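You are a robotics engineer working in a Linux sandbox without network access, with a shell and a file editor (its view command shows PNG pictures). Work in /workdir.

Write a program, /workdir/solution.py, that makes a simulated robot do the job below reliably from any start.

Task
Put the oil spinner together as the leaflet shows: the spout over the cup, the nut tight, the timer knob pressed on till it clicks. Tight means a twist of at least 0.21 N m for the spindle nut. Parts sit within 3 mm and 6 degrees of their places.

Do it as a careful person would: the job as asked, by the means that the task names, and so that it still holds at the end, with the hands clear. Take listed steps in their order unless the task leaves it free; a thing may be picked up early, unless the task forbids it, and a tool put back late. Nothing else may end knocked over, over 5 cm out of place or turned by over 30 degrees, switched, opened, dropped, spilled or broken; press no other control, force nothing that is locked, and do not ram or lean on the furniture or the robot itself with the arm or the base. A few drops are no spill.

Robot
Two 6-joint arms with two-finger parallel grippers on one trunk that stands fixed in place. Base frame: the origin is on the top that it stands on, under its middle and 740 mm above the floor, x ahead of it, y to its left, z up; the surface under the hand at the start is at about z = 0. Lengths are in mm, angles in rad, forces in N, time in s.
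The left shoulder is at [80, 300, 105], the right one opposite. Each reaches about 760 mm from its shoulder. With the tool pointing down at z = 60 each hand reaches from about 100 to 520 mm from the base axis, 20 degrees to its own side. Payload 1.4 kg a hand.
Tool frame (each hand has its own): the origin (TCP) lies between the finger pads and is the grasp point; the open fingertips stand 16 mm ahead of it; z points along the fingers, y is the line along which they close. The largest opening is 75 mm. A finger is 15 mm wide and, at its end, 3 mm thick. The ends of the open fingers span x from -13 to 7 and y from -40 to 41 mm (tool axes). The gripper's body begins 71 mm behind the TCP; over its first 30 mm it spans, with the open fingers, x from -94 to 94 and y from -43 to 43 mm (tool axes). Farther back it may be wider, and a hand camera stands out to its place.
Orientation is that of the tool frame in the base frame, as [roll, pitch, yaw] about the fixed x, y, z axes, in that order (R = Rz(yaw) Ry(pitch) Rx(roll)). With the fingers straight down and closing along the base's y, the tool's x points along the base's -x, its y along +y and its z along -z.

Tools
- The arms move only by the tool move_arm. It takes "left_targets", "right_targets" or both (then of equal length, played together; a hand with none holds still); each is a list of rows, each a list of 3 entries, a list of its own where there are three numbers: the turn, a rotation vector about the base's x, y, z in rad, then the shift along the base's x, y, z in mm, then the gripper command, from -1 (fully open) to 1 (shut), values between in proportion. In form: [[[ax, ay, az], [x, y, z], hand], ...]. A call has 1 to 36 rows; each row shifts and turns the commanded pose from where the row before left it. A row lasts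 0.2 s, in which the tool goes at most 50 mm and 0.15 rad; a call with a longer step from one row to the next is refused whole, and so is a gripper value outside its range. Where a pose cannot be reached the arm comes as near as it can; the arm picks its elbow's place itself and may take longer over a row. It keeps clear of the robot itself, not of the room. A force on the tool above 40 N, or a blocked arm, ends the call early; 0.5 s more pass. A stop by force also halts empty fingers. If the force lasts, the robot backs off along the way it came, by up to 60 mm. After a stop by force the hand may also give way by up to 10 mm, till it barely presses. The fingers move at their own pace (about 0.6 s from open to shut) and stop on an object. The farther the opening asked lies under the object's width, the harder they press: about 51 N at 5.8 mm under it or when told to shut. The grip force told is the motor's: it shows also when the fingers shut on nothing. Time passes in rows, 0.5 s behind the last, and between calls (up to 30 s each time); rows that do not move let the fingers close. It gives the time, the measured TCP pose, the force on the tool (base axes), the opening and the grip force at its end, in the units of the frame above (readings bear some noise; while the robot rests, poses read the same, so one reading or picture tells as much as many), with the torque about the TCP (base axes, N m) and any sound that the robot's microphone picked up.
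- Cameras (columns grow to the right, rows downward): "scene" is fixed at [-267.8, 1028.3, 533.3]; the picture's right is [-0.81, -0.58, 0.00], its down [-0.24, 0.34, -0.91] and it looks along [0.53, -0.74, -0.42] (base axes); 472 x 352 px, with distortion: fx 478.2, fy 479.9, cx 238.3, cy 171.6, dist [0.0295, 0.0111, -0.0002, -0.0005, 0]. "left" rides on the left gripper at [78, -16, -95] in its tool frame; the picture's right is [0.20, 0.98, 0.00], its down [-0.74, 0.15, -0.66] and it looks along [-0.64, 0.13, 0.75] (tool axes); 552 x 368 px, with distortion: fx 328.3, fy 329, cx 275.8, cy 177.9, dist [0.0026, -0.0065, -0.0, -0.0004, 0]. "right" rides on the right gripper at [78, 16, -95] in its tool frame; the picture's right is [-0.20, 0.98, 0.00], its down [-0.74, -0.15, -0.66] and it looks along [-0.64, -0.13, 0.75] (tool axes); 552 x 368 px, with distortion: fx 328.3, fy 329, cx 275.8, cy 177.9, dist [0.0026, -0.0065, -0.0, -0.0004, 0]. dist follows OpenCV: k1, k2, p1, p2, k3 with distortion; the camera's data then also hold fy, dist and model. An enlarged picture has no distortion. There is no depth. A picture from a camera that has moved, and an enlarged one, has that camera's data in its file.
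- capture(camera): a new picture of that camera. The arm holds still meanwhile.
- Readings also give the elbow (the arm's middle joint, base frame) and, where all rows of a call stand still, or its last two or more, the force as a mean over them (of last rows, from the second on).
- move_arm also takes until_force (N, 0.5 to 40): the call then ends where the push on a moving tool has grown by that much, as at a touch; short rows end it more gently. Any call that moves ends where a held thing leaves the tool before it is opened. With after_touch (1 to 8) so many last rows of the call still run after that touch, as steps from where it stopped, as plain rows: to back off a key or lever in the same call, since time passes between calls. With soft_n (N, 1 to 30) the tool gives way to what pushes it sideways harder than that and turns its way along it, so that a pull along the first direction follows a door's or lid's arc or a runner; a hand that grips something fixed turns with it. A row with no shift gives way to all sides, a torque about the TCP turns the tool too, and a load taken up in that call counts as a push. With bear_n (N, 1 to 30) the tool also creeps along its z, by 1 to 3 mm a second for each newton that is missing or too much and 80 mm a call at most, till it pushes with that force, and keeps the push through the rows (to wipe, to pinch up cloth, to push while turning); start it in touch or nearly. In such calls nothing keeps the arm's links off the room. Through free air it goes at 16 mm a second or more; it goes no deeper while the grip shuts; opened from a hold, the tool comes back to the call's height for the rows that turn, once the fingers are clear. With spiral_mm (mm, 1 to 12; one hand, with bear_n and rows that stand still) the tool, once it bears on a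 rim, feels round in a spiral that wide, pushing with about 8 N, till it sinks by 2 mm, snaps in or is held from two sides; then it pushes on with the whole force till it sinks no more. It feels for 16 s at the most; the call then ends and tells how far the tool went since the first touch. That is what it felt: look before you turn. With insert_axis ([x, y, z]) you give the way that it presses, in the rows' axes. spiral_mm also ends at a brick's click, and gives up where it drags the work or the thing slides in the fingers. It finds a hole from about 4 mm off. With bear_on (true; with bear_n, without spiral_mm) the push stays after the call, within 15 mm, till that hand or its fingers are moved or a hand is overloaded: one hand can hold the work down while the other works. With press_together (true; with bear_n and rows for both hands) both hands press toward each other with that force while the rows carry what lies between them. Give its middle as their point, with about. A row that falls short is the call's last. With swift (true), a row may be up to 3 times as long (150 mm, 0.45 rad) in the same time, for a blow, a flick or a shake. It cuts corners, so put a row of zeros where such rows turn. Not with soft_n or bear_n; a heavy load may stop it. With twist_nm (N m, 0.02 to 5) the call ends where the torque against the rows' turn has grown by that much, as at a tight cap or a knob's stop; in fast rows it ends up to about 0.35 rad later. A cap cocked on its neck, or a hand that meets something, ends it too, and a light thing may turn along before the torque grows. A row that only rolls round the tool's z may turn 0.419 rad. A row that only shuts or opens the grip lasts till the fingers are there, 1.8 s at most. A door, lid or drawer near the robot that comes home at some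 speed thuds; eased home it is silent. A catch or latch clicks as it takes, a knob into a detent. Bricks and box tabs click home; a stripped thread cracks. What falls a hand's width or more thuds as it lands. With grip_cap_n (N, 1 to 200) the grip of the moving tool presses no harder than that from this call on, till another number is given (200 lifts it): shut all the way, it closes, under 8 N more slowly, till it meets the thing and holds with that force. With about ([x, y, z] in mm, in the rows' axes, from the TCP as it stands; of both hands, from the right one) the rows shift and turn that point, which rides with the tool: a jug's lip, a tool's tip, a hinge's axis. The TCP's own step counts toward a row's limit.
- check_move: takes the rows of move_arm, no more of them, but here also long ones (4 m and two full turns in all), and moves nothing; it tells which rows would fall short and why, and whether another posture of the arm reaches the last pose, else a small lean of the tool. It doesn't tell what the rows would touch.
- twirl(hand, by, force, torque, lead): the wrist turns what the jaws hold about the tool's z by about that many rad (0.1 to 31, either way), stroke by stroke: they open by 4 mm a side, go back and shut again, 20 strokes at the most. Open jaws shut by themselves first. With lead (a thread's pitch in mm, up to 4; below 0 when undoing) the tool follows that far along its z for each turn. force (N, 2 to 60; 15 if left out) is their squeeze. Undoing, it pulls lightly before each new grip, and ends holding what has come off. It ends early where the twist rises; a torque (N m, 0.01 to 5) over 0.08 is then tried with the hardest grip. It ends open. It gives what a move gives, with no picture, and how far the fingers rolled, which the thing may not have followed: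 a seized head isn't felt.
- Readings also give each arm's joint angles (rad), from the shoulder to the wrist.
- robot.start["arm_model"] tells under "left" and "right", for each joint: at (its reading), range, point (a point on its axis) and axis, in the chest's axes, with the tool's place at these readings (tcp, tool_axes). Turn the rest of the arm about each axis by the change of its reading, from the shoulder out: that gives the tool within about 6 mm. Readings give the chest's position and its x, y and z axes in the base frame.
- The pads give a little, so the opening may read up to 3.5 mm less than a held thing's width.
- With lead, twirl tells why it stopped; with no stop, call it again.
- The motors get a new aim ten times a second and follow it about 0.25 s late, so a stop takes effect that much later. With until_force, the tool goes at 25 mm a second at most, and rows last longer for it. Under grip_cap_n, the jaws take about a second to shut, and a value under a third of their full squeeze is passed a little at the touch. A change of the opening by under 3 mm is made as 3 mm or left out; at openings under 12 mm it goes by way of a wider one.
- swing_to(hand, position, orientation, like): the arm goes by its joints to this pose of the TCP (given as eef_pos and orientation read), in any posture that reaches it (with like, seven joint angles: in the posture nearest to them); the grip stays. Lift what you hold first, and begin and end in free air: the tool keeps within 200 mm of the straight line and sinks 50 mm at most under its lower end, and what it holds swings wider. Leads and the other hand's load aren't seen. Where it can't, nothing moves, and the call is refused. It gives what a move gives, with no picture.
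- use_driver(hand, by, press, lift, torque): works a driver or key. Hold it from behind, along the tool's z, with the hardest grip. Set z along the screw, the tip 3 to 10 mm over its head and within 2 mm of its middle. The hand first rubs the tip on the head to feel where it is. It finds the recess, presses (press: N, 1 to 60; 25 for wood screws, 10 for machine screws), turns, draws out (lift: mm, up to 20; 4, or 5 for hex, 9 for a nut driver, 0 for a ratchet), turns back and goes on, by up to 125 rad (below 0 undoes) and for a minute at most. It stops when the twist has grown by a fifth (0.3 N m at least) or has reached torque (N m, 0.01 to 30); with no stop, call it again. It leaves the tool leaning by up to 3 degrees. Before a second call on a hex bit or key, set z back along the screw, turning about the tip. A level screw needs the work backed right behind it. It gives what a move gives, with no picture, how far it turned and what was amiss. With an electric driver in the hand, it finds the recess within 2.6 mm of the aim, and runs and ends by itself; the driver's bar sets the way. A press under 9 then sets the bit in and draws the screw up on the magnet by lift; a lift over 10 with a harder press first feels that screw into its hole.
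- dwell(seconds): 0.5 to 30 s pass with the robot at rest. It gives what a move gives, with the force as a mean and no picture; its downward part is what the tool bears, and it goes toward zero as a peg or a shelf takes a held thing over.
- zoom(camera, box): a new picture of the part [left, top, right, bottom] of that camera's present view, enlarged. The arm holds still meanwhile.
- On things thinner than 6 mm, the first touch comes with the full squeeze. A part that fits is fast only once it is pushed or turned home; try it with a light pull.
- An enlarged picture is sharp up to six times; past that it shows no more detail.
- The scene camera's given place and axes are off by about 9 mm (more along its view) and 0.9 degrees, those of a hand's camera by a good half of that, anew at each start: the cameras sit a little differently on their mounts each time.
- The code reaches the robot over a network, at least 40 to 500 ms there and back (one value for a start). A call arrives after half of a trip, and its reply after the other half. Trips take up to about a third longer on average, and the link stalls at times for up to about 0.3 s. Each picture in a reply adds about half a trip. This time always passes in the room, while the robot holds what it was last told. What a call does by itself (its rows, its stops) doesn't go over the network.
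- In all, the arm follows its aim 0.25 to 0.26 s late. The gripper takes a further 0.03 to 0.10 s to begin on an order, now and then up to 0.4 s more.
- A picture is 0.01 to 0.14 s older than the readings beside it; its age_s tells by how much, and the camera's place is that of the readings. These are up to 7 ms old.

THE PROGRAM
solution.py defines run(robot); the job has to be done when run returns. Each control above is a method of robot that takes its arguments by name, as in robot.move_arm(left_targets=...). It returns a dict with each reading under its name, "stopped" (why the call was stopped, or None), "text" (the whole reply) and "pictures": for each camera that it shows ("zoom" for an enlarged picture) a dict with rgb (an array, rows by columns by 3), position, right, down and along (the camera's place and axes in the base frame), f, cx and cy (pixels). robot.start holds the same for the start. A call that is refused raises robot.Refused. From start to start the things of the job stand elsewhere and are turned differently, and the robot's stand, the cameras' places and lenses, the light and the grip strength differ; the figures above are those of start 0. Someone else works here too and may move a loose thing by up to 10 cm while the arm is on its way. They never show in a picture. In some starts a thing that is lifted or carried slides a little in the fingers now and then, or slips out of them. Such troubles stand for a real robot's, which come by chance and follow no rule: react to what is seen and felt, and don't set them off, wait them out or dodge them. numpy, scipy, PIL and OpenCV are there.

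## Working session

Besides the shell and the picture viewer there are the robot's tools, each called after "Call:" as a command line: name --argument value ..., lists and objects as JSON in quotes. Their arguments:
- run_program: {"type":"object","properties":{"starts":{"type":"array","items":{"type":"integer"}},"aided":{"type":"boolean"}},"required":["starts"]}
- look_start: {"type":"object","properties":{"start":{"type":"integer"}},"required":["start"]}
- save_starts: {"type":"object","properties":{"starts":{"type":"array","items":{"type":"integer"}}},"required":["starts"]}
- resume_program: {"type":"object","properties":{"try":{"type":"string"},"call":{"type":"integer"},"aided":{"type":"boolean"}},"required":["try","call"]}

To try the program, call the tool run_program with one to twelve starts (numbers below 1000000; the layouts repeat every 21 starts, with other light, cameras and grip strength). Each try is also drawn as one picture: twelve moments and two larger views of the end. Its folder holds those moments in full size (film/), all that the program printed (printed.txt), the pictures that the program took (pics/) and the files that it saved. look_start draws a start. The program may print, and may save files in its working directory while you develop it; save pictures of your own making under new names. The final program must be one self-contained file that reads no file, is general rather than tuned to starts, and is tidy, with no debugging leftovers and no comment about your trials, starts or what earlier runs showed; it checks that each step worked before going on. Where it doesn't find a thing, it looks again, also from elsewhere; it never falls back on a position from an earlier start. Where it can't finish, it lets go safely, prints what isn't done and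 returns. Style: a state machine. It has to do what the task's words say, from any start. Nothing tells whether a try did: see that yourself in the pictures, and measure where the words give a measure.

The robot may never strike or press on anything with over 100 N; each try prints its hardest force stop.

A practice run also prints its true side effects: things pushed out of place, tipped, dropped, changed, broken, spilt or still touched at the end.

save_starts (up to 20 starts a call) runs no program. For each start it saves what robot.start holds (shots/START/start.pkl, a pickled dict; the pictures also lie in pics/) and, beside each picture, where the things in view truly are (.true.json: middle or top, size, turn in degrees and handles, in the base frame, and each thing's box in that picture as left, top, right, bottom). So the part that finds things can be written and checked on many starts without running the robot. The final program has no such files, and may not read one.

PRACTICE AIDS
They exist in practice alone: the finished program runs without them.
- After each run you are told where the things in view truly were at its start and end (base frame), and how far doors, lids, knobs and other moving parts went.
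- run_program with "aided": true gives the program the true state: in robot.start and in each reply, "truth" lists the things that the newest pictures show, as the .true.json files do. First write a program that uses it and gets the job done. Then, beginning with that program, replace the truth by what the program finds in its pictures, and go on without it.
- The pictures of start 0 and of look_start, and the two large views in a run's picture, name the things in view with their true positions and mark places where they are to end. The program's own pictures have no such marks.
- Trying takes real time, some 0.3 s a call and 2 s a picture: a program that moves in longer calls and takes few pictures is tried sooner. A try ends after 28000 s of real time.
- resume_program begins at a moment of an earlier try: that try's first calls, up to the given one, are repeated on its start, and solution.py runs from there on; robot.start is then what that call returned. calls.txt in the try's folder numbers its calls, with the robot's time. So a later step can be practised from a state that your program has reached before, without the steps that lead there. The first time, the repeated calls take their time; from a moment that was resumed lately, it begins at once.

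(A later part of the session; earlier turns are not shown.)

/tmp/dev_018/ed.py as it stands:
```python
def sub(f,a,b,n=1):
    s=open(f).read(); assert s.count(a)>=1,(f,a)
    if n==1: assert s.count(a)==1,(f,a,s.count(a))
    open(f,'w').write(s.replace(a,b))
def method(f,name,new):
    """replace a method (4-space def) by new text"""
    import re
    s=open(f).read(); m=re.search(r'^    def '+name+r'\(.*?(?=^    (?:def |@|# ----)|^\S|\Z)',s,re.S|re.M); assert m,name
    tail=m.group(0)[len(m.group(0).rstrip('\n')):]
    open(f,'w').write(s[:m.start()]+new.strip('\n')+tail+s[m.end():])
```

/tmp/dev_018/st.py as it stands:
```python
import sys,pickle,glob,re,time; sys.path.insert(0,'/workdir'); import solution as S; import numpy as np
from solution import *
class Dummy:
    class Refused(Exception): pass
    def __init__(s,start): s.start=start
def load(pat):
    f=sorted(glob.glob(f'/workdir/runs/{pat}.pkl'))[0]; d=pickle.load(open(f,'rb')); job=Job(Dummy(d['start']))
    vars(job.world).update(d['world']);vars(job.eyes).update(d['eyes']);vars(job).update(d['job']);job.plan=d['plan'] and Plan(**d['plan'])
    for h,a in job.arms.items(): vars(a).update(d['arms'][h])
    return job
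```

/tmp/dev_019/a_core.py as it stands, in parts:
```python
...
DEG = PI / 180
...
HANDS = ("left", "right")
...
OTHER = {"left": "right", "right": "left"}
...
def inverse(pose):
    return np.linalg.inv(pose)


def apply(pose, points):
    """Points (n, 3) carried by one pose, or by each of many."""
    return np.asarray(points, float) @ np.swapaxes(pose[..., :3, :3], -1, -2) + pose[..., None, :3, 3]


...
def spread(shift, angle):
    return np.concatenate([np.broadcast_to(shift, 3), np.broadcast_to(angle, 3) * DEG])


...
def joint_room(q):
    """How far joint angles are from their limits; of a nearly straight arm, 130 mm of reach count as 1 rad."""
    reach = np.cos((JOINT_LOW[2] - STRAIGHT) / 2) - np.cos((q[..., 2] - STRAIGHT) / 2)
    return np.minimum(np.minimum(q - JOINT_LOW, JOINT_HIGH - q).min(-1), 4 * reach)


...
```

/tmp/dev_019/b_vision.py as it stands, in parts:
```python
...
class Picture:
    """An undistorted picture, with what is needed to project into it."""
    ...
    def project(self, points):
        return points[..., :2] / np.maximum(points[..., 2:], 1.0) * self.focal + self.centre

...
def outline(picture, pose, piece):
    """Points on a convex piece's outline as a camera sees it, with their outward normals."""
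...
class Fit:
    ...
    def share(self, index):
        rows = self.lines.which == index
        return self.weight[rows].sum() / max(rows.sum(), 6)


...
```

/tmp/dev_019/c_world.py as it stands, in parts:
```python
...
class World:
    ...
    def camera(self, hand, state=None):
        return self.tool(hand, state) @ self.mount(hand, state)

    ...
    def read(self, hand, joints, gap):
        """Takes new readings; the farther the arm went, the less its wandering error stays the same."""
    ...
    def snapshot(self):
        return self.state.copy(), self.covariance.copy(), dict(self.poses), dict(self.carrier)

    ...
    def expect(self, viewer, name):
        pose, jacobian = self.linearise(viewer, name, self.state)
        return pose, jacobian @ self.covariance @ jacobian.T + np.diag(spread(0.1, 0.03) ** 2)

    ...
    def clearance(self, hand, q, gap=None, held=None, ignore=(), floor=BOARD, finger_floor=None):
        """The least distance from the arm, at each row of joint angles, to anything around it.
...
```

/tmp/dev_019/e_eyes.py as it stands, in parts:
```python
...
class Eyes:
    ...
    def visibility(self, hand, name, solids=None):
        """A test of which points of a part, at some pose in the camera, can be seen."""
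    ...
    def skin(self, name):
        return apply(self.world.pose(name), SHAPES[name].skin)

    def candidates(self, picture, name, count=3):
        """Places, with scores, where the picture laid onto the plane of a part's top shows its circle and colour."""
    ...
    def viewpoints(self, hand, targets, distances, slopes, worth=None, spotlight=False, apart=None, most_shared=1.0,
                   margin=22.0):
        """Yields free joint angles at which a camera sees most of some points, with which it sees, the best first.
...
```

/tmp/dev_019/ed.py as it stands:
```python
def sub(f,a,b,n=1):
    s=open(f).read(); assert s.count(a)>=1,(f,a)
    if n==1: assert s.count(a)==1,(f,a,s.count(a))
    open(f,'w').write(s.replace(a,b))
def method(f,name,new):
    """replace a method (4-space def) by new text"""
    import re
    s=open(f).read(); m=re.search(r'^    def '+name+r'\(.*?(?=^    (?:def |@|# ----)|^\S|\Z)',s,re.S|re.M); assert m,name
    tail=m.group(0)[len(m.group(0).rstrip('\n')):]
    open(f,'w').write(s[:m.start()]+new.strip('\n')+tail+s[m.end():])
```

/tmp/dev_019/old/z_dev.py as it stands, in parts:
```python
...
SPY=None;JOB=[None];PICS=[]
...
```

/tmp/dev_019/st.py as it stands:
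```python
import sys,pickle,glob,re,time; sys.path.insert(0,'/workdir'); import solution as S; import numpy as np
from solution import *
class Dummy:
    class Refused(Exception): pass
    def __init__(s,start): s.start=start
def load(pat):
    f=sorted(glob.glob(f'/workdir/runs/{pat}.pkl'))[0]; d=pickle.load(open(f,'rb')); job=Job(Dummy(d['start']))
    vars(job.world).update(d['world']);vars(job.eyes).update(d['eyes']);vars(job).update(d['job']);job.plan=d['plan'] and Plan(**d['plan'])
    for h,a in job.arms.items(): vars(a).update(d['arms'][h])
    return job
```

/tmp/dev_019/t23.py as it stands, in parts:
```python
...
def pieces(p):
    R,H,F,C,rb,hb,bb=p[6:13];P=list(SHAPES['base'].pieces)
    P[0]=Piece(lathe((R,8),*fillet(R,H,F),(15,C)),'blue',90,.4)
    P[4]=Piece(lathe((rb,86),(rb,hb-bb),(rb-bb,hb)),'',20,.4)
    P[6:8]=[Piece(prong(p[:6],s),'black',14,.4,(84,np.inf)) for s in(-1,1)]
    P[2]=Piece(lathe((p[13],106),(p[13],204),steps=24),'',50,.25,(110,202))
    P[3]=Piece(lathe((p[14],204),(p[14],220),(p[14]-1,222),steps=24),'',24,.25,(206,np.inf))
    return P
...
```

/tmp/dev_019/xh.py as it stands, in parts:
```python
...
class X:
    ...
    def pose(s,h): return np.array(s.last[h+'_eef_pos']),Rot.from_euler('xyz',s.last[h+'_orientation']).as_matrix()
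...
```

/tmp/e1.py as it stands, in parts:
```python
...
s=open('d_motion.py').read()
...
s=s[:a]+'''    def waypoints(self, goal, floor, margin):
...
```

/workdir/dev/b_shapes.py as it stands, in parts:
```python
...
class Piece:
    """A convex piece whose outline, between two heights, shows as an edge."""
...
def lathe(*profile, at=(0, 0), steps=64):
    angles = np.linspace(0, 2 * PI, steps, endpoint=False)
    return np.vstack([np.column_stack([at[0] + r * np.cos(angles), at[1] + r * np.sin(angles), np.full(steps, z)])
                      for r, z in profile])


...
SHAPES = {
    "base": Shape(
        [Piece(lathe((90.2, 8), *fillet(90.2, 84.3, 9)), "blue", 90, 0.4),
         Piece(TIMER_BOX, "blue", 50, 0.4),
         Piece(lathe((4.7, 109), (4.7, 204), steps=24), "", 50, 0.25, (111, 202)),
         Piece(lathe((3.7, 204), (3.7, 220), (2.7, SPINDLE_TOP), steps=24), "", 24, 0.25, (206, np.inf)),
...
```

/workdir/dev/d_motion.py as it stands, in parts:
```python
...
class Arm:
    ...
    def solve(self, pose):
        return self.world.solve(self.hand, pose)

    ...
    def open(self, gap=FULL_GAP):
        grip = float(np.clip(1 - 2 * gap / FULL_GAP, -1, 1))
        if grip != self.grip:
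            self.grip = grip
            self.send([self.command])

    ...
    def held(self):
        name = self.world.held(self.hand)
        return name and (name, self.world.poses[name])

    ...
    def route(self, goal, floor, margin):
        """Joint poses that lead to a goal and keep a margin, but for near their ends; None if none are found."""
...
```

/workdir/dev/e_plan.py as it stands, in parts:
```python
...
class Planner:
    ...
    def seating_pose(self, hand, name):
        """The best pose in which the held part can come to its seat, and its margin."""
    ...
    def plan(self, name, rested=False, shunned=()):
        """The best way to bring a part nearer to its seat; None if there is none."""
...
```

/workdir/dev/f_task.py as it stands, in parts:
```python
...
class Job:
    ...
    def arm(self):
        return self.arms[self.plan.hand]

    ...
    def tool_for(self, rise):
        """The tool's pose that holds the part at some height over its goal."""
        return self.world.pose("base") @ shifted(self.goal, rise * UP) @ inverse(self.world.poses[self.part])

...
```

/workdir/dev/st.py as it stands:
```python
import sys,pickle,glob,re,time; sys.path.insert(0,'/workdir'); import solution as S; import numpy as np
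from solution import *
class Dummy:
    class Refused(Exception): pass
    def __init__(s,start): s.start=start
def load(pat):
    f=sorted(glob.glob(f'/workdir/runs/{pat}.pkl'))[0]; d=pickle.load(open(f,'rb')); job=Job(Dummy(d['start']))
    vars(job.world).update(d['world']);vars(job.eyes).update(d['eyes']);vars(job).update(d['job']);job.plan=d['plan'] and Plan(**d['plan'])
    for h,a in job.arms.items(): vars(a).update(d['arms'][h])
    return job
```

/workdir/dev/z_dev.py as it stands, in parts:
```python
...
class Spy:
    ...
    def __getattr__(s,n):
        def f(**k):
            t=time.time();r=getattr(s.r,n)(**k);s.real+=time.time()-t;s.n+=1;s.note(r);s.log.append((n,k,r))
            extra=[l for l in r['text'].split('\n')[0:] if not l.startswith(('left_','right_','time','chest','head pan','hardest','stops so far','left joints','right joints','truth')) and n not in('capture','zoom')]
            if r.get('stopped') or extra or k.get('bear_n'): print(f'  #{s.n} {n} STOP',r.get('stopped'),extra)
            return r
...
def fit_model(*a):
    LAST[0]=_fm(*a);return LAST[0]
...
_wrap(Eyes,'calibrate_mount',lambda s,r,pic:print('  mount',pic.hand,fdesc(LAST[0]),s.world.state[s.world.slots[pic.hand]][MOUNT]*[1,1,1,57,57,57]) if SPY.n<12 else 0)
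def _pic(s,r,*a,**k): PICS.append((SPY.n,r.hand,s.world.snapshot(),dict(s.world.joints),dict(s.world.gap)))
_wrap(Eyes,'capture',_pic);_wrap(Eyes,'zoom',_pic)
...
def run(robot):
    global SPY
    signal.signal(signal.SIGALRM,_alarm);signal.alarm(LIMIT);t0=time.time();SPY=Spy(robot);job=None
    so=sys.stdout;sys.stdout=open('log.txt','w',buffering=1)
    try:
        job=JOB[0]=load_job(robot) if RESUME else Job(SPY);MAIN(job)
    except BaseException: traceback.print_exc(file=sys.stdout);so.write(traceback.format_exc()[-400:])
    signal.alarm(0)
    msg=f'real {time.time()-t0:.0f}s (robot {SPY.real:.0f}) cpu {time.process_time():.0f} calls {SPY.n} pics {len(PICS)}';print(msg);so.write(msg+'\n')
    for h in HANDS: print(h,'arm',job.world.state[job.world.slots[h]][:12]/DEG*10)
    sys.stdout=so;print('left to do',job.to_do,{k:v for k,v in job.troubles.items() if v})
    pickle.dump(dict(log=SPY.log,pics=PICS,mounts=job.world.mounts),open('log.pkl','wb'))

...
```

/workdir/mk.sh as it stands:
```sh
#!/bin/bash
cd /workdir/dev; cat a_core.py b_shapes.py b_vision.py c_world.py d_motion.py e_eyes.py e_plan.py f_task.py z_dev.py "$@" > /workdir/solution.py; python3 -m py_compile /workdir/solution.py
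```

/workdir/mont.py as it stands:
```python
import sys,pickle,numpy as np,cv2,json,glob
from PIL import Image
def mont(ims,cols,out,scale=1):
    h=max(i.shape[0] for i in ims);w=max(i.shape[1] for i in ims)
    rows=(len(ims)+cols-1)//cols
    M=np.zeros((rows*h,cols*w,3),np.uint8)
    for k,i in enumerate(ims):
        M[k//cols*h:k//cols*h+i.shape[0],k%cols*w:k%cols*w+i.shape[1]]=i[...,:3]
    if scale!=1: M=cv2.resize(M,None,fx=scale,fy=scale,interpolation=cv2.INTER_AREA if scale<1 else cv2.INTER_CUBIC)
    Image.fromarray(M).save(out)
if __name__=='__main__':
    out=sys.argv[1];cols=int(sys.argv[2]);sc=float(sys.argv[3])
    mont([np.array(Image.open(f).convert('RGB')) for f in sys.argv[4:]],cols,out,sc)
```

```bash
cd /workdir/dev; python3 - <<'E'
from ed import *
sub('z_dev.py',"s.log.append((n,k,r))","s.log.append((n,k,{a:b for a,b in r.items() if a!='pictures'}))")
sub('z_dev.py',"PICS.append((SPY.n,r.hand,s.world.snapshot(),dict(s.world.joints),dict(s.world.gap)))","PICS.append((SPY.n,r.hand,dict(s.world.joints),dict(s.world.gap)))")
sub('z_dev.py',"calls {SPY.n} pics {len(PICS)}'","calls {SPY.n} pics {len(PICS)} rss {__import__(\"resource\").getrusage(0).ru_maxrss//1024}'")
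E
cat > x.py <<'E'
LIMIT=2400
E
cd ..; ./mk.sh x.py; cd dev; cat > t35.py <<'E'
from st import *
import resource,json
j=load('019_start0/st00[89]*_carry');w=j.world;print(j.part,j.planner.seating_pose(j.arm.hand,j.part)[1])
j.goal=j.planner.seating_pose(j.arm.hand,j.part)[0];arm=j.arm
q=arm.solve(np.array([j.tool_for(SHAPES['lid'].hover+u) for u in (0,8,20)]));print(joint_room(q),w.clearance(arm.hand,q,held=arm.held()),(q/DEG).round())
t=time.time();print(arm.route(q[2],w.unexplored,18),time.time()-t)
print(resource.getrusage(0).ru_maxrss//1024)
next(j.eyes.viewpoints('left',j.eyes.skin('drum'),(200,400),(20,70)));print(resource.getrusage(0).ru_maxrss//1024)
j.planner.plan('drum');print(resource.getrusage(0).ru_maxrss//1024)
pic=j.eyes.blank['left'];j.eyes.candidates(pic,'nut');print(resource.getrusage(0).ru_maxrss//1024)
E
OMP_NUM_THREADS=1 python3 t35.py; ls ../runs/019_start0/st00[89]*;  grep -v -E '^  #[0-9]+[lr] [a-z]+ q[0-9. sn/-]+ +(err.*)?$' ../runs/019_start0/log.txt | sed -n '/== carry lid/,/== set_down/p' | head -20; python3 lint.py 2>&1 | tail
```

```text
lid 22.0
[0.4 0.4 0.3] [ 9.2 17.2 29.2] [[61. 17. 66. 36.  1.  1.]
 [61. 18. 63. 39.  1.  1.]
 [61. 20. 58. 42.  1.  1.]]
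[array([0.1, 0.3, 1.9, 0.2, 0.7, 0.6]), array([1.1, 0.3, 1. , 0.7, 0. , 0. ])] 0.00957345962524414
95
326
326
326
../runs/019_start0/st0080_choose.pkl
../runs/019_start0/st0082_fetch.pkl
../runs/019_start0/st0092_carry.pkl
../runs/019_start0/st0098_carry.pkl
../runs/019_start0/st0098_recover.pkl
../runs/019_start0/st0098_set_down.pkl
== carry lid #92 t187
gap 30.2 26.9
  #94r lid q0.55 s3 n89 6/6/5 REJ 
  #97l drum q0.82 s31 n154 7/9/9 REJ 
  #97l lid q0.41 s2 n68 -/4/4 REJ 
lid: the right arm finds no free way
== recover lid #98 t200
gap 30.2 26.9
== carry lid #98 t200
lid: it cannot be seated as it is held
== recover lid #98 t200
gap 30.2 26.9
== set_down lid #98 t200
== carry lid #121 t236
gap 30.0 27.8
  #126l drum q0.33 s5 n158 5/2/3 REJ 
gap 30.0 27.9
  #131l drum q0.70 s36 n133 6/7/8 REJ 
== enter lid #131 t254
  settle [-0.6 -0.1  0.2  0.  -0.1 -0. ]
unused ['os']
```

```bash
cd /workdir; sed -n '/== fetch lid #82/,/== set_down lid/p' runs/019_start0/log.txt | cut -c1-150; sed -n '/== carry lid #121/,/== enter lid/p' runs/019_start0/log.txt | cut -c1-150; ls runs/019_start0/o09* runs/019_start0/o1[23]*| xargs -n1 basename | tr '\n' ' '; sed -n '/^def behind_solids/,/^def [a-z_]*spheres/p' dev/b_vision.py
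```

```text
== fetch lid #82 t174 right lean 60 m22 rest None
  #85r base q0.77 s4 n25 -/8/-/-/-/4  err [ 1.1 -0.6  0. ] tilt 0.1/0 yaw 0.5
  #85r lid q0.60 s3 n90 7/5/4  err [ 1.3 -0.5 -3.8] tilt 0.9/0
  settle [-0.4 -0.5 -0.4 -0.   0.3 -0.2]
  #87r lid q0.52 s4 n100 7/4/3  err [ 1.5 -0.3 -3.9] tilt 0.9/0
  settle [-0.6 -0.7 -0.5 -0.3  0.3 -0.2]
  #89r lid q0.49 s1 n92 8/4/3  err [ 1.5 -0.2 -3.9] tilt 0.9/0
  settle [-0.8 -1.1 -0.4 -0.3  0.3 -0.3]
gap 30.2 26.7
gap 30.2 27.0
  #92r lid q0.52 s2 n79 8/6/4 REJ 
== carry lid #92 t187
gap 30.2 26.9
  #94r lid q0.55 s3 n89 6/6/5 REJ 
  #96r lid q0.50 s2 n89 6/3/4  err [ 3.  -1.9 -3.6] tilt 14.2/1
  #97l base q0.52 s1 n38 5/-/6/4  err [ 1.1 -0.7  0. ] tilt 0.1/0 yaw 0.4
  #97l drum q0.82 s31 n154 7/9/9 REJ 
  #97l lid q0.41 s2 n68 -/4/4 REJ 
lid: the right arm finds no free way
== recover lid #98 t200
gap 30.2 26.9
== carry lid #98 t200
lid: it cannot be seated as it is held
== recover lid #98 t200
gap 30.2 26.9
== set_down lid #98 t200
== carry lid #121 t236
gap 30.0 27.8
  #123r lid q0.52 s1 n86 5/6/5  err [ 4.2  3.5 -2.5] tilt 1.0/1
  #125r lid q0.48 s0 n77 9/5/3  err [ 5.2  4.3 -1.8] tilt 1.3/1
  #126l base q0.49 s2 n58 2/0/7/0/-/-/5/2  err [ 0.9 -0.5  0. ] tilt 0.1/0 yaw 0.3
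  #126l drum q0.33 s5 n158 5/2/3 REJ 
  #126l lid q0.55 s1 n55 -/-/5  err [ 2.3  1.9 -5.3] tilt 1.8/1
gap 30.0 27.9
  #128r lid q0.50 s0 n77 8/5/3  err [ 3.4  1.6 -4.1] tilt 0.1/1
  #130r lid q0.52 s2 n85 6/6/5  err [ 3.5  2.8 -3.9] tilt 0.1/1
  #131l base q0.52 s0 n33 -/-/7/3  err [ 0.5 -0.4  0. ] tilt 0.1/0 yaw 0.3
  #131l drum q0.70 s36 n133 6/7/8 REJ 
  #131l lid q0.60 s2 n124 7/4/6  err [ 1.1  0.5 -6.5] tilt 0.1/1
== enter lid #131 t254
o092r.jpg o094r.jpg o096r.jpg o097l.jpg o121r.jpg o123r.jpg o125r.jpg o126l.jpg o128r.jpg o130r.jpg o131l.jpg o133r.jpg o134l.jpg o136r.jpg o137l.jpg def behind_solids(eye, points, solids):
    """Which points an upright cylinder hides from the eye (all in the cylinders' frame)."""
    ray = points - eye
    hidden = np.zeros(ray.shape[:-1], bool)
    ray = ray * (1 - 1.5 / np.linalg.norm(ray, axis=-1, keepdims=True))
    flat = (ray[..., :2] ** 2).sum(-1) + 1e-9
    rise = np.where(abs(ray[..., 2]) < 1e-6, 1e-6, ray[..., 2])
    for x, y, radius, low, high, wall in solids:
        start = eye[..., :2] - [x, y]
        closest = -(ray[..., :2] * start).sum(-1) / flat
        square = closest ** 2 - ((start ** 2).sum(-1) - (radius - 1.2) ** 2) / flat
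        half = np.sqrt(np.maximum(square, 0))
        levels = (low + 0.8 - eye[..., 2]) / rise, (high - 0.8 - eye[..., 2]) / rise
        enter, leave = np.maximum(np.minimum(*levels), 0), np.minimum(np.maximum(*levels), 1)
        if wall:
            hit = ((enter < closest - half) & (closest - half < leave)
                   | (enter < closest + half) & (closest + half < leave))
        else:
            hit = np.maximum(enter, closest - half) < np.minimum(leave, closest + half)
        hidden |= hit & (square > 0)
    return hidden


def behind_hull(eye, points, planes, margin):
    """Which points a convex body, grown by a margin, hides from the eye."""
    start = eye @ planes[:, :3].T + planes[:, 3] - margin
    slope = (points - eye) @ planes[:, :3].T
    crossing = -start / np.where(abs(slope) < 1e-9, 1e-9, slope)
    enter = np.where(slope < 0, crossing, 0).max(-1)
    leave = np.where(slope >= 0, crossing, 1).min(-1)
    return enter < np.minimum(leave, 1)


def behind_spheres(eye, points, centres, radii):
```

```bash
cd /workdir; python3 mont.py m1.png 3 0.9 runs/019_start0/o089r.jpg runs/019_start0/o092r.jpg runs/019_start0/o096r.jpg runs/019_start0/o097l.jpg runs/019_start0/o126l.jpg runs/019_start0/o131l.jpg
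```

```text
(no output)
```

View /workdir/m1.png

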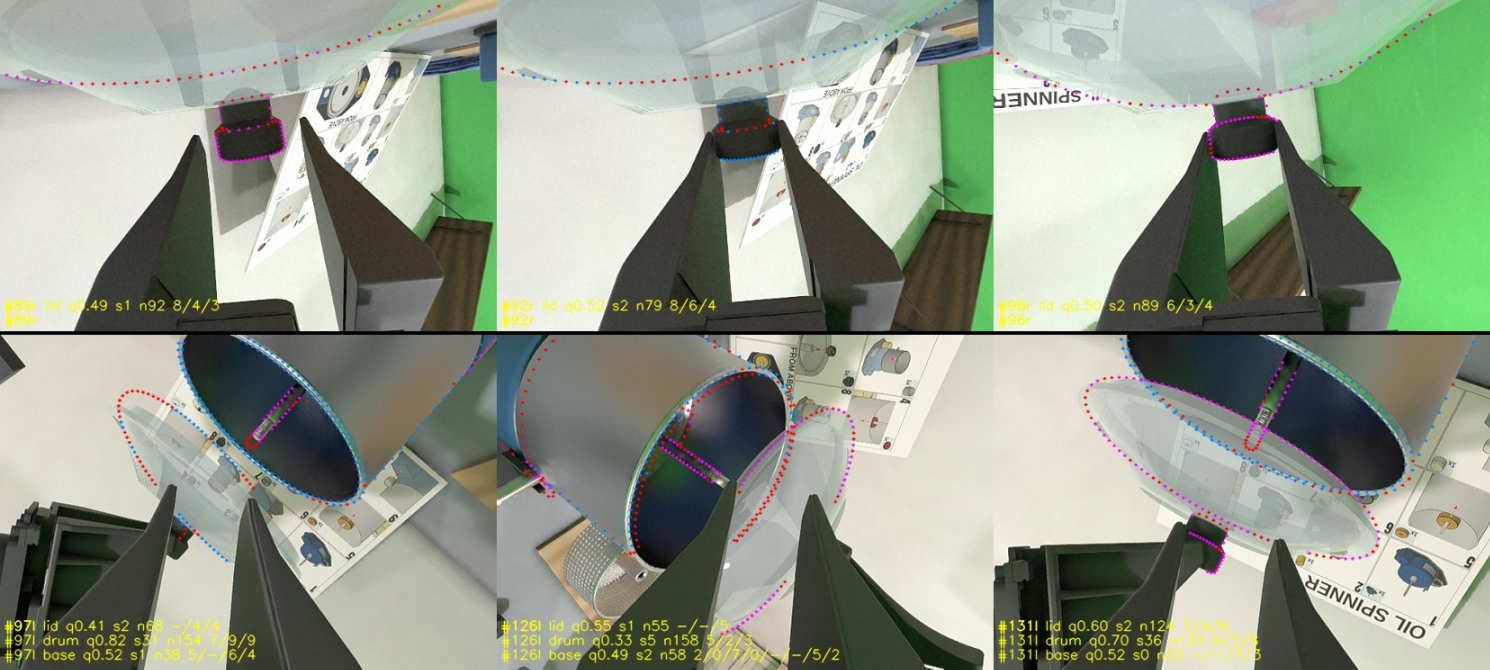

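```bash
cd /workdir; ls runs/019_start0/pics | sed -n '60,75p' | tr '\n' ' '; sed -n '1,/^def behind_solids/p' dev/b_vision.py | head -120; sed -n '/^def behind_spheres/,$p' dev/b_vision.py
```

```text
087_left.png 088_zoom.json 088_zoom.png 090_left.json 090_left.png 091_zoom.json 091_zoom.png 094_left.json 094_left.png 095_zoom.json 095_zoom.png 100_left.json 100_left.png 103_zoom.json 103_zoom.png 106_right.json 

# ---------------------------------------------------------------- pictures

def ramp(value, low, high):
    return np.clip((value - low) / (high - low), 0, 1)


def colour_match(rgb, colour):
    """How well colours (..., 3; 0 to 1) fit a named colour, from 0 to 1."""
    r, g, b = np.moveaxis(rgb, -1, 0)
    top = rgb.max(-1) + 0.02
    saturation = (top - 0.02 - rgb.min(-1)) / top
    if colour == "blue":
        return ramp((b - r) / top, 0.22, 0.42) * ramp((b - g) / top, -0.25, -0.1)
    if colour == "red":
        return ramp((r - g) / top, 0.3, 0.48) * ramp((g - b) / top, 0.3, 0.2)
    if colour == "yellow":
        return ramp((g - b) / top, 0.42, 0.6) * ramp(r / top, 0.6, 0.8)
    if colour == "brass":
        return ramp(saturation, 0.4, 0.75) * ramp((g - b) / top, 0.2, 0.35)
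    if colour == "white":
        return ramp(abs(r - b) / top, 0.42, 0.24) * ramp(saturation, 0.6, 0.4) * ramp(r, 0.2, 0.75)
    if colour == "black":
        return ramp(top, 0.48, 0.2) * ramp(saturation * top, 0.16, 0.08)
    return ramp(saturation * top, 0.3, 0.12)


class Picture:
    """An undistorted picture, with what is needed to project into it."""

    def __init__(self, hand, shot):
        self.hand = hand
        self.focal = np.array([shot["f"], shot.get("fy", shot["f"])])
        self.centre = np.array([shot["cx"], shot["cy"]])
        rgb = np.ascontiguousarray(shot["rgb"])
        if np.any(shot.get("dist", 0)):
            matrix = np.array([[self.focal[0], 0, shot["cx"]], [0, self.focal[1], shot["cy"]], [0, 0, 1]])
            maps = cv2.initUndistortRectifyMap(matrix, np.asarray(shot["dist"], float), None, matrix,
                                               rgb.shape[1::-1], cv2.CV_32FC1)
            rgb = cv2.remap(rgb, *maps, cv2.INTER_LINEAR, borderMode=cv2.BORDER_REPLICATE)
        self.rgb = rgb.astype(np.float32) / 255
        self.size = np.array(rgb.shape[1::-1])

    def project(self, points):
        return points[..., :2] / np.maximum(points[..., 2:], 1.0) * self.focal + self.centre

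    def contains(self, pixels, border=3):
        return ((pixels >= border) & (pixels <= self.size - 1 - border)).all(-1)

    def sample(self, pixels, image=None):
        pixels = pixels.astype(np.float32)
        return cv2.remap(self.rgb if image is None else image, pixels[..., 0], pixels[..., 1], cv2.INTER_LINEAR,
                         borderMode=cv2.BORDER_REPLICATE)


def outline(picture, pose, piece):
    """Points on a convex piece's outline as a camera sees it, with their outward normals."""
    seen = apply(pose, piece.points)
    points, seen = piece.points[seen[:, 2] > 12], seen[seen[:, 2] > 12]
    if len(points) < 3:
        return np.zeros((0, 3)), np.zeros((0, 2))
    pixels = picture.project(seen)
    first = cv2.convexHull(pixels.astype(np.float32), returnPoints=False).ravel()
    second = np.roll(first, -1)
    edges = pixels[second] - pixels[first]
    lengths = np.linalg.norm(edges, axis=1) + 1e-9
    ends = np.cumsum(lengths)
    count = int(np.clip(ends[-1] / 4, 8, max(piece.samples, piece.samples * ends[-1] / 1200)))
    along = (np.arange(min(count, 600)) + 0.5) * ends[-1] / min(count, 600)
    edge = np.searchsorted(ends, along)
    share = 1 - (ends[edge] - along) / lengths[edge]
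    near, far = seen[first[edge], 2], seen[second[edge], 2]
    share = share * near / (share * near + (1 - share) * far)
    result = points[first[edge]] + share[:, None] * (points[second[edge]] - points[first[edge]])
    normals = edges[edge][:, ::-1] * [1, -1] / lengths[edge, None]
    keep = (result[:, 2] >= piece.heights[0]) & (result[:, 2] <= piece.heights[1])
    return result[keep], normals[keep]


def behind_solids(eye, points, solids):
def behind_spheres(eye, points, centres, radii):
    """Which points the spheres hide from the eye; those right beside the eye do not count."""
    ray, away = (points - eye)[..., None, :], centres - eye[..., None, :]
    share = np.clip((ray * away).sum(-1) / (ray * ray).sum(-1), 0, 1)
    near = np.linalg.norm(away - share[..., None] * ray, axis=-1) < radii
    return (near & (np.linalg.norm(away, axis=-1) > radii + 60)).any(-1)


def behind_gripper(eye, points, gap, margin):
    """Which points the gripper hides from the eye (all in the tool's frame)."""
    hidden = behind_hull(eye, points, HOUSING_PLANES, margin)
    for side in (1, -1):
        mirror, offset = np.array([1, side, 1]), np.array([0, gap / 2, 0])
        hidden |= behind_hull(eye * mirror - offset, points * mirror - offset, FINGER_PLANES, margin)
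    return hidden


class Lines:
    """Short search lines across a model's outlines, and how much each place on them looks like the edge."""

    def __init__(self, picture, pose, pieces, visible, covariance, longest, off_colour):
        parts = [outline(picture, pose, piece) for piece in pieces]
        which = np.concatenate([np.full(len(part[0]), i) for i, part in enumerate(parts)])
        points, normals = (np.concatenate([part[k] for part in parts]) for k in (0, 1))
        seen = apply(pose, points)
        pixels = picture.project(seen)
        keep = picture.contains(pixels) & visible(points, pose)
        self.points, self.which, self.normals, self.pixels, seen = (
            a[keep] for a in (points, which, normals, pixels, seen))
        self.count = len(self.points)
        if self.count < 8:
            return
        self.scale = picture.focal[0] / seen[:, 2]
        across = np.column_stack([self.normals * picture.focal / seen[:, 2:], np.zeros(self.count)])
        across[:, 2] = -(across[:, :2] * seen[:, :2]).sum(1) / seen[:, 2]
        across = across @ pose[:3, :3]
        self.jacobian = np.hstack([across, np.cross(self.points, across)])
        self.noise = np.hypot(0.6, self.scale * np.array([piece.slack for piece in pieces])[self.which])
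        doubt = np.sqrt(np.einsum("ni,ij,nj->n", self.jacobian, covariance, self.jacobian))
        self.reach = int(np.clip(3.2 * doubt.max() + 6, 8, longest))
        self.offsets = np.arange(-self.reach, self.reach + 1.0)
        self.strength = self._edges(picture, pieces, off_colour)

    def _edges(self, picture, pieces, off_colour):
        grid = self.pixels[:, None] + self.offsets[:, None] * self.normals[:, None]
        tangent = self.normals[:, None, ::-1] * [1, -1]
        steps = np.arange(-3, 4.0)
        stack = np.stack([picture.sample(grid + step * tangent) for step in steps])
        colours = stack.mean(0)
        self.slope = np.linalg.norm(gaussian_filter1d(np.sqrt(colours + 0.01), 1.0, axis=1, order=1), axis=2)
        lengthwise = np.linalg.norm(np.sqrt(stack[4:].mean(0) + 0.01) - np.sqrt(stack[:3].mean(0) + 0.01), axis=2) / 4
        slope = np.maximum(self.slope - 0.7 * maximum_filter1d(lengthwise, 3, axis=1), 0)
        strength = slope ** 2 / (slope ** 2 + 0.009 ** 2) * (0.7 + 0.3 * ramp(slope, 0.01, 0.05))
        for index, piece in enumerate(pieces):
            rows = self.which == index
            if piece.colour and rows.any():
                match = np.pad(gaussian_filter1d(colour_match(colours[rows], piece.colour), 0.8, axis=1),
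                               ((0, 0), (3, 3)), "edge")
                inner, outer = match[:, :-6], match[:, 6:]
                strength[rows] *= off_colour + (1 - off_colour) * ramp(inner, 0.1, 0.5) * ramp(inner - outer, -0.25, 0.3)
        peaks = (self.slope >= maximum_filter1d(self.slope, 3, axis=1)) & picture.contains(grid, 2)
        peaks[:, [0, -1]] = False
        return strength * peaks

    def support(self):
        """Each line's support for the edge lying at each offset."""
        gaps = self.offsets[:, None] - self.offsets
        width = np.median(self.noise) * 1.5
        near = min(int(3 * width) + 1, self.reach)
        padded = np.pad(self.strength, ((0, 0), (near, near)))
        return np.max([padded[:, near + k:near + k + len(gaps)] * np.exp(-0.5 * (k / width) ** 2)
                       for k in range(-near, near + 1)], axis=0)

    def consensus(self, mean, covariance, rng, tries=500):
        """The twist that most lines agree with, from random chains of edge choices."""
        twists, covariances = np.tile(mean, (tries, 1)), np.tile(covariance, (tries, 1, 1))
        weights = self.strength.max(1) + 0.02
        for line in rng.choice(self.count, (14, tries), p=weights / weights.sum()):
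            row = self.jacobian[line]
            gain = np.einsum("tij,tj->ti", covariances, row)
            variance = (gain * row).sum(1) + 2 * self.noise[line] ** 2
            misses = self.offsets - (row * twists).sum(1)[:, None]
            odds = np.cumsum(self.strength[line] ** 2 * np.exp(-0.5 * misses ** 2 / variance[:, None]), axis=1)
            draw = rng.random(tries) * (odds[:, -1] + 0.04)
            pick = np.minimum((odds < draw[:, None]).sum(1), len(self.offsets) - 1)
            step = gain * ((draw < odds[:, -1]) / variance)[:, None]
            twists += step * misses[np.arange(tries), pick][:, None]
            covariances -= step[:, :, None] * gain[:, None]
        support, precision = self.support(), np.linalg.inv(covariance)

        def worth(candidates):
            index = np.clip(np.rint(candidates @ self.jacobian.T).astype(int) + self.reach, 0, 2 * self.reach)
            away = candidates - mean
            return (support[np.arange(self.count), index].sum(1) * min(1.0, 80 / self.count)
                    - 0.35 * np.einsum("ti,ij,tj->t", away, precision, away))

        best = twists[np.argsort(-worth(twists))[:8]]
        best = np.array([self.refine(twist, mean, precision, (3, 2, 1.5))[0] for twist in best])
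        return best[np.argmax(worth(best))]

    def refine(self, twist, mean, precision, widths):
        """Weighted least squares on the nearest edges: the twist, its equations and each line's weight."""
        rows = np.arange(self.count)
        dilution = max(1.0, self.count / 24)
        for width in widths:
            misses = (self.offsets - (self.jacobian @ twist)[:, None]) / (width * self.noise[:, None])
            odds = self.strength * np.exp(-0.5 * misses ** 2)
            pick = np.clip(odds.argmax(1), 1, len(self.offsets) - 2)
            weight = odds[rows, pick]
            before, at, after = (self.slope[rows, pick + k] for k in (-1, 0, 1))
            found = self.offsets[pick] + np.clip((after - before) / (2 * (2 * at - before - after) + 1e-9), -0.5, 0.5)
            weighted = self.jacobian.T * weight / self.noise ** 2 / dilution
            information, vector = weighted @ self.jacobian, weighted @ found
            twist = np.linalg.solve(information + precision, vector + precision @ mean)
        return twist, information, vector, weight


@dataclass
class Fit:
    """A model's pose in a camera, and the equations that the edges give for a twist of that pose."""
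    pose: np.ndarray
    information: np.ndarray
    vector: np.ndarray
    quality: float
    surprise: float
    lines: Lines
    weight: np.ndarray

    def share(self, index):
        rows = self.lines.which == index
        return self.weight[rows].sum() / max(rows.sum(), 6)


def fit_model(picture, guess, covariance, pieces, visible, rng, off_colour=0.08):
    """Fits a model to the picture's edges near a guessed pose; None where too little of it is in view.

    off_colour is how much an edge counts where the colour inside it is not the piece's own.
    """
    pose, precision = guess, np.linalg.inv(covariance)
    for longest in (110, 30, 10, 8):
        mean = to_twist(inverse(pose) @ guess)
        lines = Lines(picture, pose, pieces, visible, covariance, longest, off_colour)
        if lines.count < 8:
            return None
        if longest == 110:
            twist = lines.consensus(mean, covariance, rng)
        elif longest == 30:
            local = np.linalg.inv(precision + lines.jacobian.T @ lines.jacobian / lines.count / 4)
            twist = lines.consensus(local @ precision @ mean, local, rng, 200)
        else:
            twist, information, vector, weight = lines.refine(np.zeros(6), mean, precision, (2.5, 2, 2))
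        pose = pose @ from_twist(twist)
    away = twist - mean
    return Fit(pose, information, vector - information @ twist, weight.mean(), away @ precision @ away, lines, weight)
```

```bash
cd /workdir; grep -n -A8 "== check lid" runs/019_start{0,1,10,14,5}/log.txt | grep -E "lid q|CHECK|choose" | cut -c1-150; sed -n 128,146p runs/019_start0/calls.txt; ls runs/019_start0/pics/*.png | wc -l;  ls runs/019_start0/pics/*.png | xargs -n1 basename | tr '\n' ' '
```

```text
runs/019_start0/log.txt-193-  #149r lid q0.72 s1 n89 7/6/8  err [ 1.  -0.7 -2.3] tilt 1.1/0
runs/019_start0/log.txt-194-CHECK lid {'lid', 'drum'} [-0.3 -0.4 -3.3  0.9 -0.6  0.3]
runs/019_start0/log.txt-195-== choose lid #149 t277
runs/019_start0/log.txt-198-  #152l lid q0.60 s23 n49 7/7/5  err [ 1.1 -0.7 -1.6] tilt 0.5/0
runs/019_start1/log.txt-318-  #185r lid q0.74 s1 n90 8/5/7  err [-0.1 -1.5 -1.7] tilt 1.8/0
runs/019_start1/log.txt-319-CHECK lid {'lid', 'drum'} [-0.   1.1 -2.7  0.4 -1.8 -0.2]
runs/019_start1/log.txt-320-== choose lid #185 t364
runs/019_start1/log.txt-323-  #189r lid q0.76 s4 n23 -/-/8  err [ 0.5 -0.5 -2.2] tilt 1.9/0
runs/019_start10/log.txt-227-  #163r lid q0.76 s1 n108 8/7/8  err [ 0.4  0.5 -1.2] tilt 1.3/0
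runs/019_start10/log.txt-228-CHECK lid {'drum', 'lid'} [ 2.1 -1.2 -2.2 -1.  -0.8  0. ]
runs/019_start10/log.txt-229-== choose lid #163 t330
runs/019_start14/log.txt-171-  #139r lid q0.65 s2 n87 8/4/5  err [ 0.7  0.6 -4.3] tilt 1.1/0
runs/019_start14/log.txt-172-CHECK lid {'drum', 'lid'} [-1.2  1.4 -5.3 -0.3 -1.   0.2]
runs/019_start14/log.txt-173-== choose lid #139 t264
runs/019_start5/log.txt-223-  #189r lid q0.72 s0 n91 8/3/7  err [-1.1 -3.1 -0.8] tilt 1.4/0
runs/019_start5/log.txt-224-CHECK lid {'lid', 'drum'} [-0.4  0.1 -1.8 -0.3 -1.4  0.5]
runs/019_start5/log.txt-225-== choose lid #189 t330
runs/019_start5/log.txt-228-  #193l lid q0.81 s12 n30 -/-/8  err [-0.5 -2.8 -0.8] tilt 1.5/0
128 250.0 s capture
129 254.2 s move_arm
130 254.3 s capture
131 254.7 s zoom
132 256.8 s move_arm
133 256.9 s capture
134 257.4 s zoom
135 262.3 s move_arm
136 262.4 s capture
137 262.9 s zoom
138 264.1 s move_arm
139 265.2 s move_arm
140 265.3 s capture
141 265.7 s zoom
142 267.8 s move_arm
143 267.9 s capture
144 268.3 s zoom
145 269.5 s move_arm
146 271.2 s move_arm
87
000_left.png 000_right.png 000_scene.png 007_left.png 009_left.png 012_left.png 014_left.png 017_left.png 022_right.png 025_right.png 029_left.png 032_left.png 034_left.png 037_left.png 041_right.png 044_right.png 047_right.png 051_zoom.png 054_left.png 058_left.png 060_left.png 062_left.png 068_left.png 071_left.png 073_left.png 074_right.png 077_left.png 078_zoom.png 083_zoom.png 087_left.png 088_zoom.png 090_left.png 091_zoom.png 094_left.png 095_zoom.png 100_left.png 103_zoom.png 106_right.png 109_right.png 111_right.png 114_right.png 117_right.png 119_right.png 122_right.png 123_zoom.png 127_right.png 137_right.png 140_right.png 143_right.png 145_right.png 150_right.png 153_right.png 155_right.png 156_zoom.png 158_right.png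 160_right.png 161_zoom.png 164_right.png 165_zoom.png 167_right.png 168_zoom.png 171_right.png 172_zoom.png 174_right.png 175_zoom.png 181_zoom.png 185_left.png 188_left.png 191_left.png 194_left.png 196_left.png 199_left.png 201_left.png 203_left.png 206_left.png 207_zoom.png 210_left.png 211_zoom.png 213_left.png 214_zoom.png 219_left.png 220_zoom.png 224_left.png 225_zoom.png 227_left.png 229_zoom.png 240_zoom.png 
```

```bash
cd /workdir/dev; cat >> st.py <<'E'
def picture(run,call):
    import json
    calls=[l.split() for l in open(f'/workdir/runs/{run}/calls.txt') if l[0].isdigit()]
    ids=[int(c[0]) for c in calls if c[-1] in('capture','zoom')]
    files=sorted(f for f in glob.glob(f'/workdir/runs/{run}/pics/*.png') if '/000_' not in f)
    f=files[ids.index(call)];d=json.load(open(f[:-3]+'json'));d['rgb']=cv2.imread(f)[...,::-1];return d,f
E
cat > t36.py <<'E'
from st import *
ims=[]
PROF=[(86,10),(80,16),(68,24),(52,30),(34,34),(12,36)]
for run,call,h,pat in (('019_start0',131,'left','st0131*'),('019_start0',149,'right','st0149*'),('019_start1',185,'right','st0185*'),('019_start10',163,'right','st0163*'),('019_start14',139,'right','st0139*'),('019_start0',92,'right','st0092*')):
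    j=load(f'{run}/{pat}');w=j.world;d,f=picture(run,call);print(f,list(d))
    p=Picture(h,d);P=inverse(w.camera(h))@w.pose('lid');im=cv2.resize((p.rgb**1.5*255).astype(np.uint8),None,fx=1.5,fy=1.5)
    for pc,col in ((Piece(lathe(*PROF),'',100),(255,0,0)),(SHAPES['lid'].pieces[2],(0,0,255)),(SHAPES['lid'].pieces[0],(0,255,0))):
        pts,_=outline(p,P,pc)
        for u in p.project(apply(P,pts)): cv2.circle(im,tuple(np.int32((u+.17)*1.5*8)),8,col,-1,cv2.LINE_AA,3)
    ims.append(cv2.resize(im,(828,552)))
cv2.imwrite('/workdir/m1.png',np.vstack([np.hstack(ims[k:k+2]) for k in (0,2,4)])[...,::-1])
E
python3 t36.py
```

```text
/workdir/runs/019_start0/pics/161_zoom.png ['position', 'right', 'down', 'along', 'f', 'cx', 'cy', 'age_s', 'rgb']
/workdir/runs/019_start0/pics/181_zoom.png ['position', 'right', 'down', 'along', 'f', 'cx', 'cy', 'age_s', 'rgb']
/workdir/runs/019_start1/pics/221_zoom.png ['position', 'right', 'down', 'along', 'f', 'cx', 'cy', 'age_s', 'rgb']
/workdir/runs/019_start10/pics/195_zoom.png ['position', 'right', 'down', 'along', 'f', 'cx', 'cy', 'age_s', 'rgb']
/workdir/runs/019_start14/pics/170_zoom.png ['position', 'right', 'down', 'along', 'f', 'cx', 'cy', 'age_s', 'rgb']
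/workdir/runs/019_start0/pics/117_right.png ['position', 'right', 'down', 'along', 'f', 'cx', 'cy', 'fy', 'dist', 'model', 'age_s', 'rgb']
```

View /workdir/m1.png

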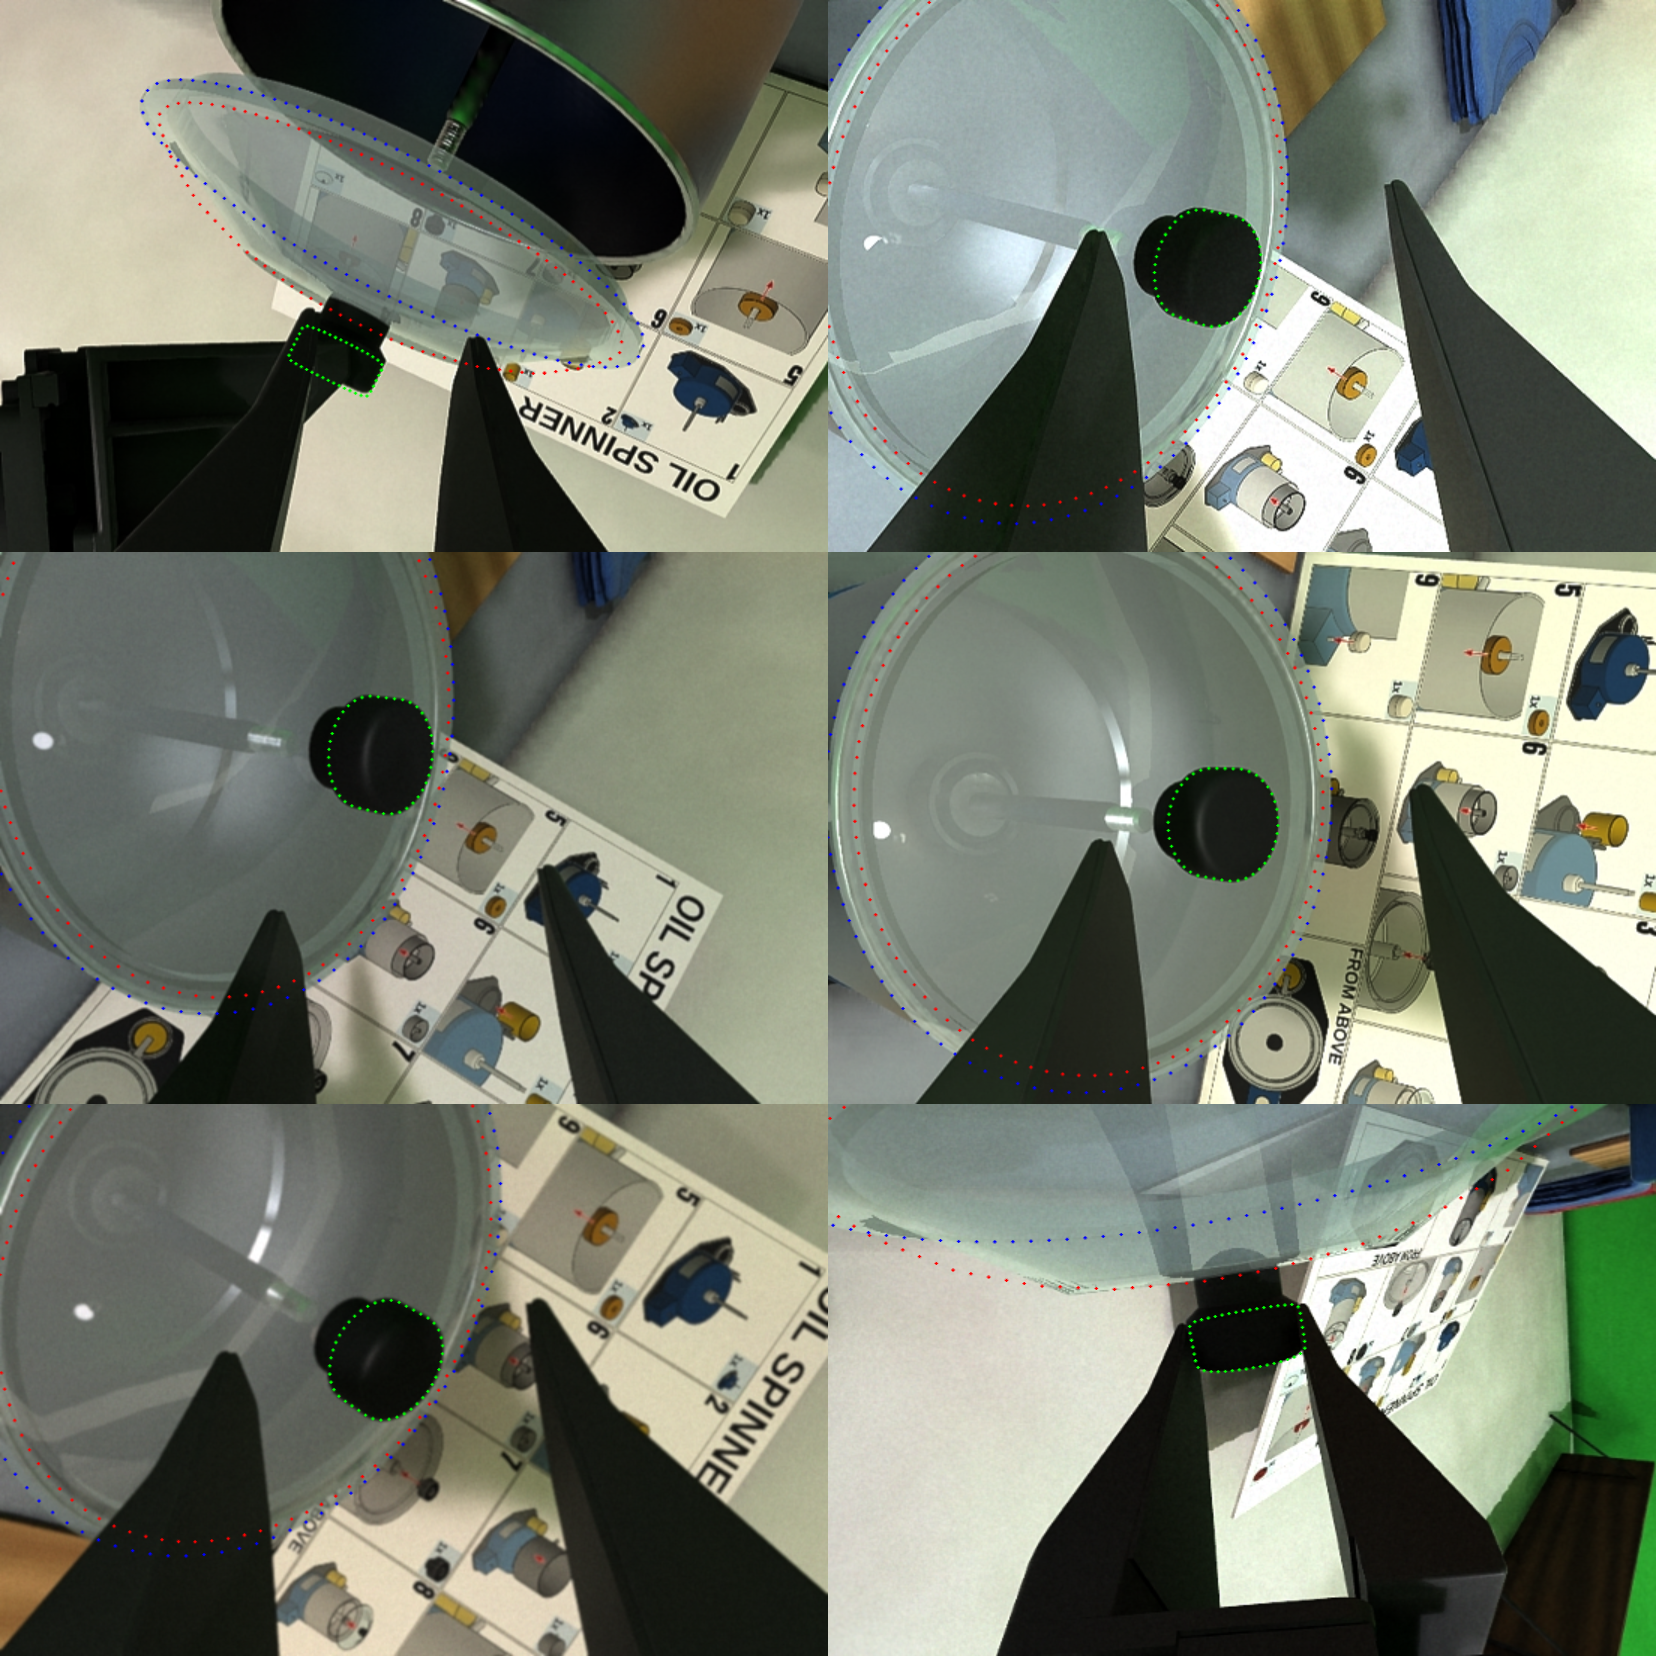

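```bash
cd /workdir/dev; cat > t37.py <<'E'
from st import *
cases=[]
for run in ('019_start0','019_start1','019_start10','019_start14','019_start5'):
    for m in re.finditer(r'== (enter|carry|lower) lid #(\d+)',open(f'/workdir/runs/{run}/log.txt').read()):
        n=int(m[2]);j=load(f'{run}/st{n:04d}_{m[1]}');w=j.world
        if w.carrier['lid'] not in HANDS or (run,n)==('019_start0',98): continue
        for c,h in ((n,j.plan.hand if m[1]=='carry' else OTHER[j.plan.hand]),)+(((n-1,j.plan.hand),) if m[1]!='carry' else ()):
            try: d,f=picture(run,c)
            except ValueError: continue
            if ('zoom' in f)!=(h!=j.plan.hand): continue
            cases.append((j,Picture(h,d),run,c))
print(len(cases))
base=SHAPES['lid'].pieces
def score(R,Z,r0=86,z0=10):
    out=[]
    for j,p,run,c in cases:
        g,cov=j.world.expect(p.hand,'lid');cov=cov+np.diag(spread(1.5,1.5)**2)
        f=fit_model(p,g,cov,base+[Piece(lathe((r0,z0),(R,Z)),'',100,.4,(14,np.inf))],j.eyes.visibility(p.hand,'lid'),np.random.default_rng(0),.65)
        if f and (f.lines.which==3).sum()>8: out.append([f.quality,f.share(0),f.share(2),f.share(3)])
    return np.mean(out,0)*100,len(out)
for Z in (31,32.5,34,35.5):
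    print(Z,[ (R,*score(R,Z)) for R in (44,47,50,53)],flush=True)
E
OMP_NUM_THREADS=1 timeout 300 python3 t37.py
```

```text
24
31 [(44, array([53.8, 66.8, 49.2, 45.8]), 22), (47, array([54.4, 65.5, 49.2, 49.5]), 22), (50, array([55.6, 66.9, 48.5, 55.4]), 22), (53, array([53.9, 66.6, 48.3, 48.9]), 22)]
32.5 [(44, array([55. , 67.7, 49.3, 49.1]), 22), (47, array([57. , 70.3, 49.1, 57.9]), 22), (50, array([54.5, 69.6, 48.2, 50.3]), 22), (53, array([51.6, 67.9, 48.3, 40.4]), 22)]
34 [(44, array([56.7, 69.5, 48.9, 58.1]), 22), (47, array([54.8, 68.4, 47.5, 54.1]), 22), (50, array([51.8, 67.2, 47.6, 43.3]), 22), (53, array([50.6, 67.3, 49. , 38.9]), 22)]
35.5 [(44, array([53.9, 68.5, 48.4, 49.6]), 22), (47, array([52.7, 66.4, 47.1, 48.1]), 22), (50, array([49.6, 66.9, 49.4, 36.5]), 22), (53, array([48.2, 70.6, 47.9, 29.5]), 22)]
```

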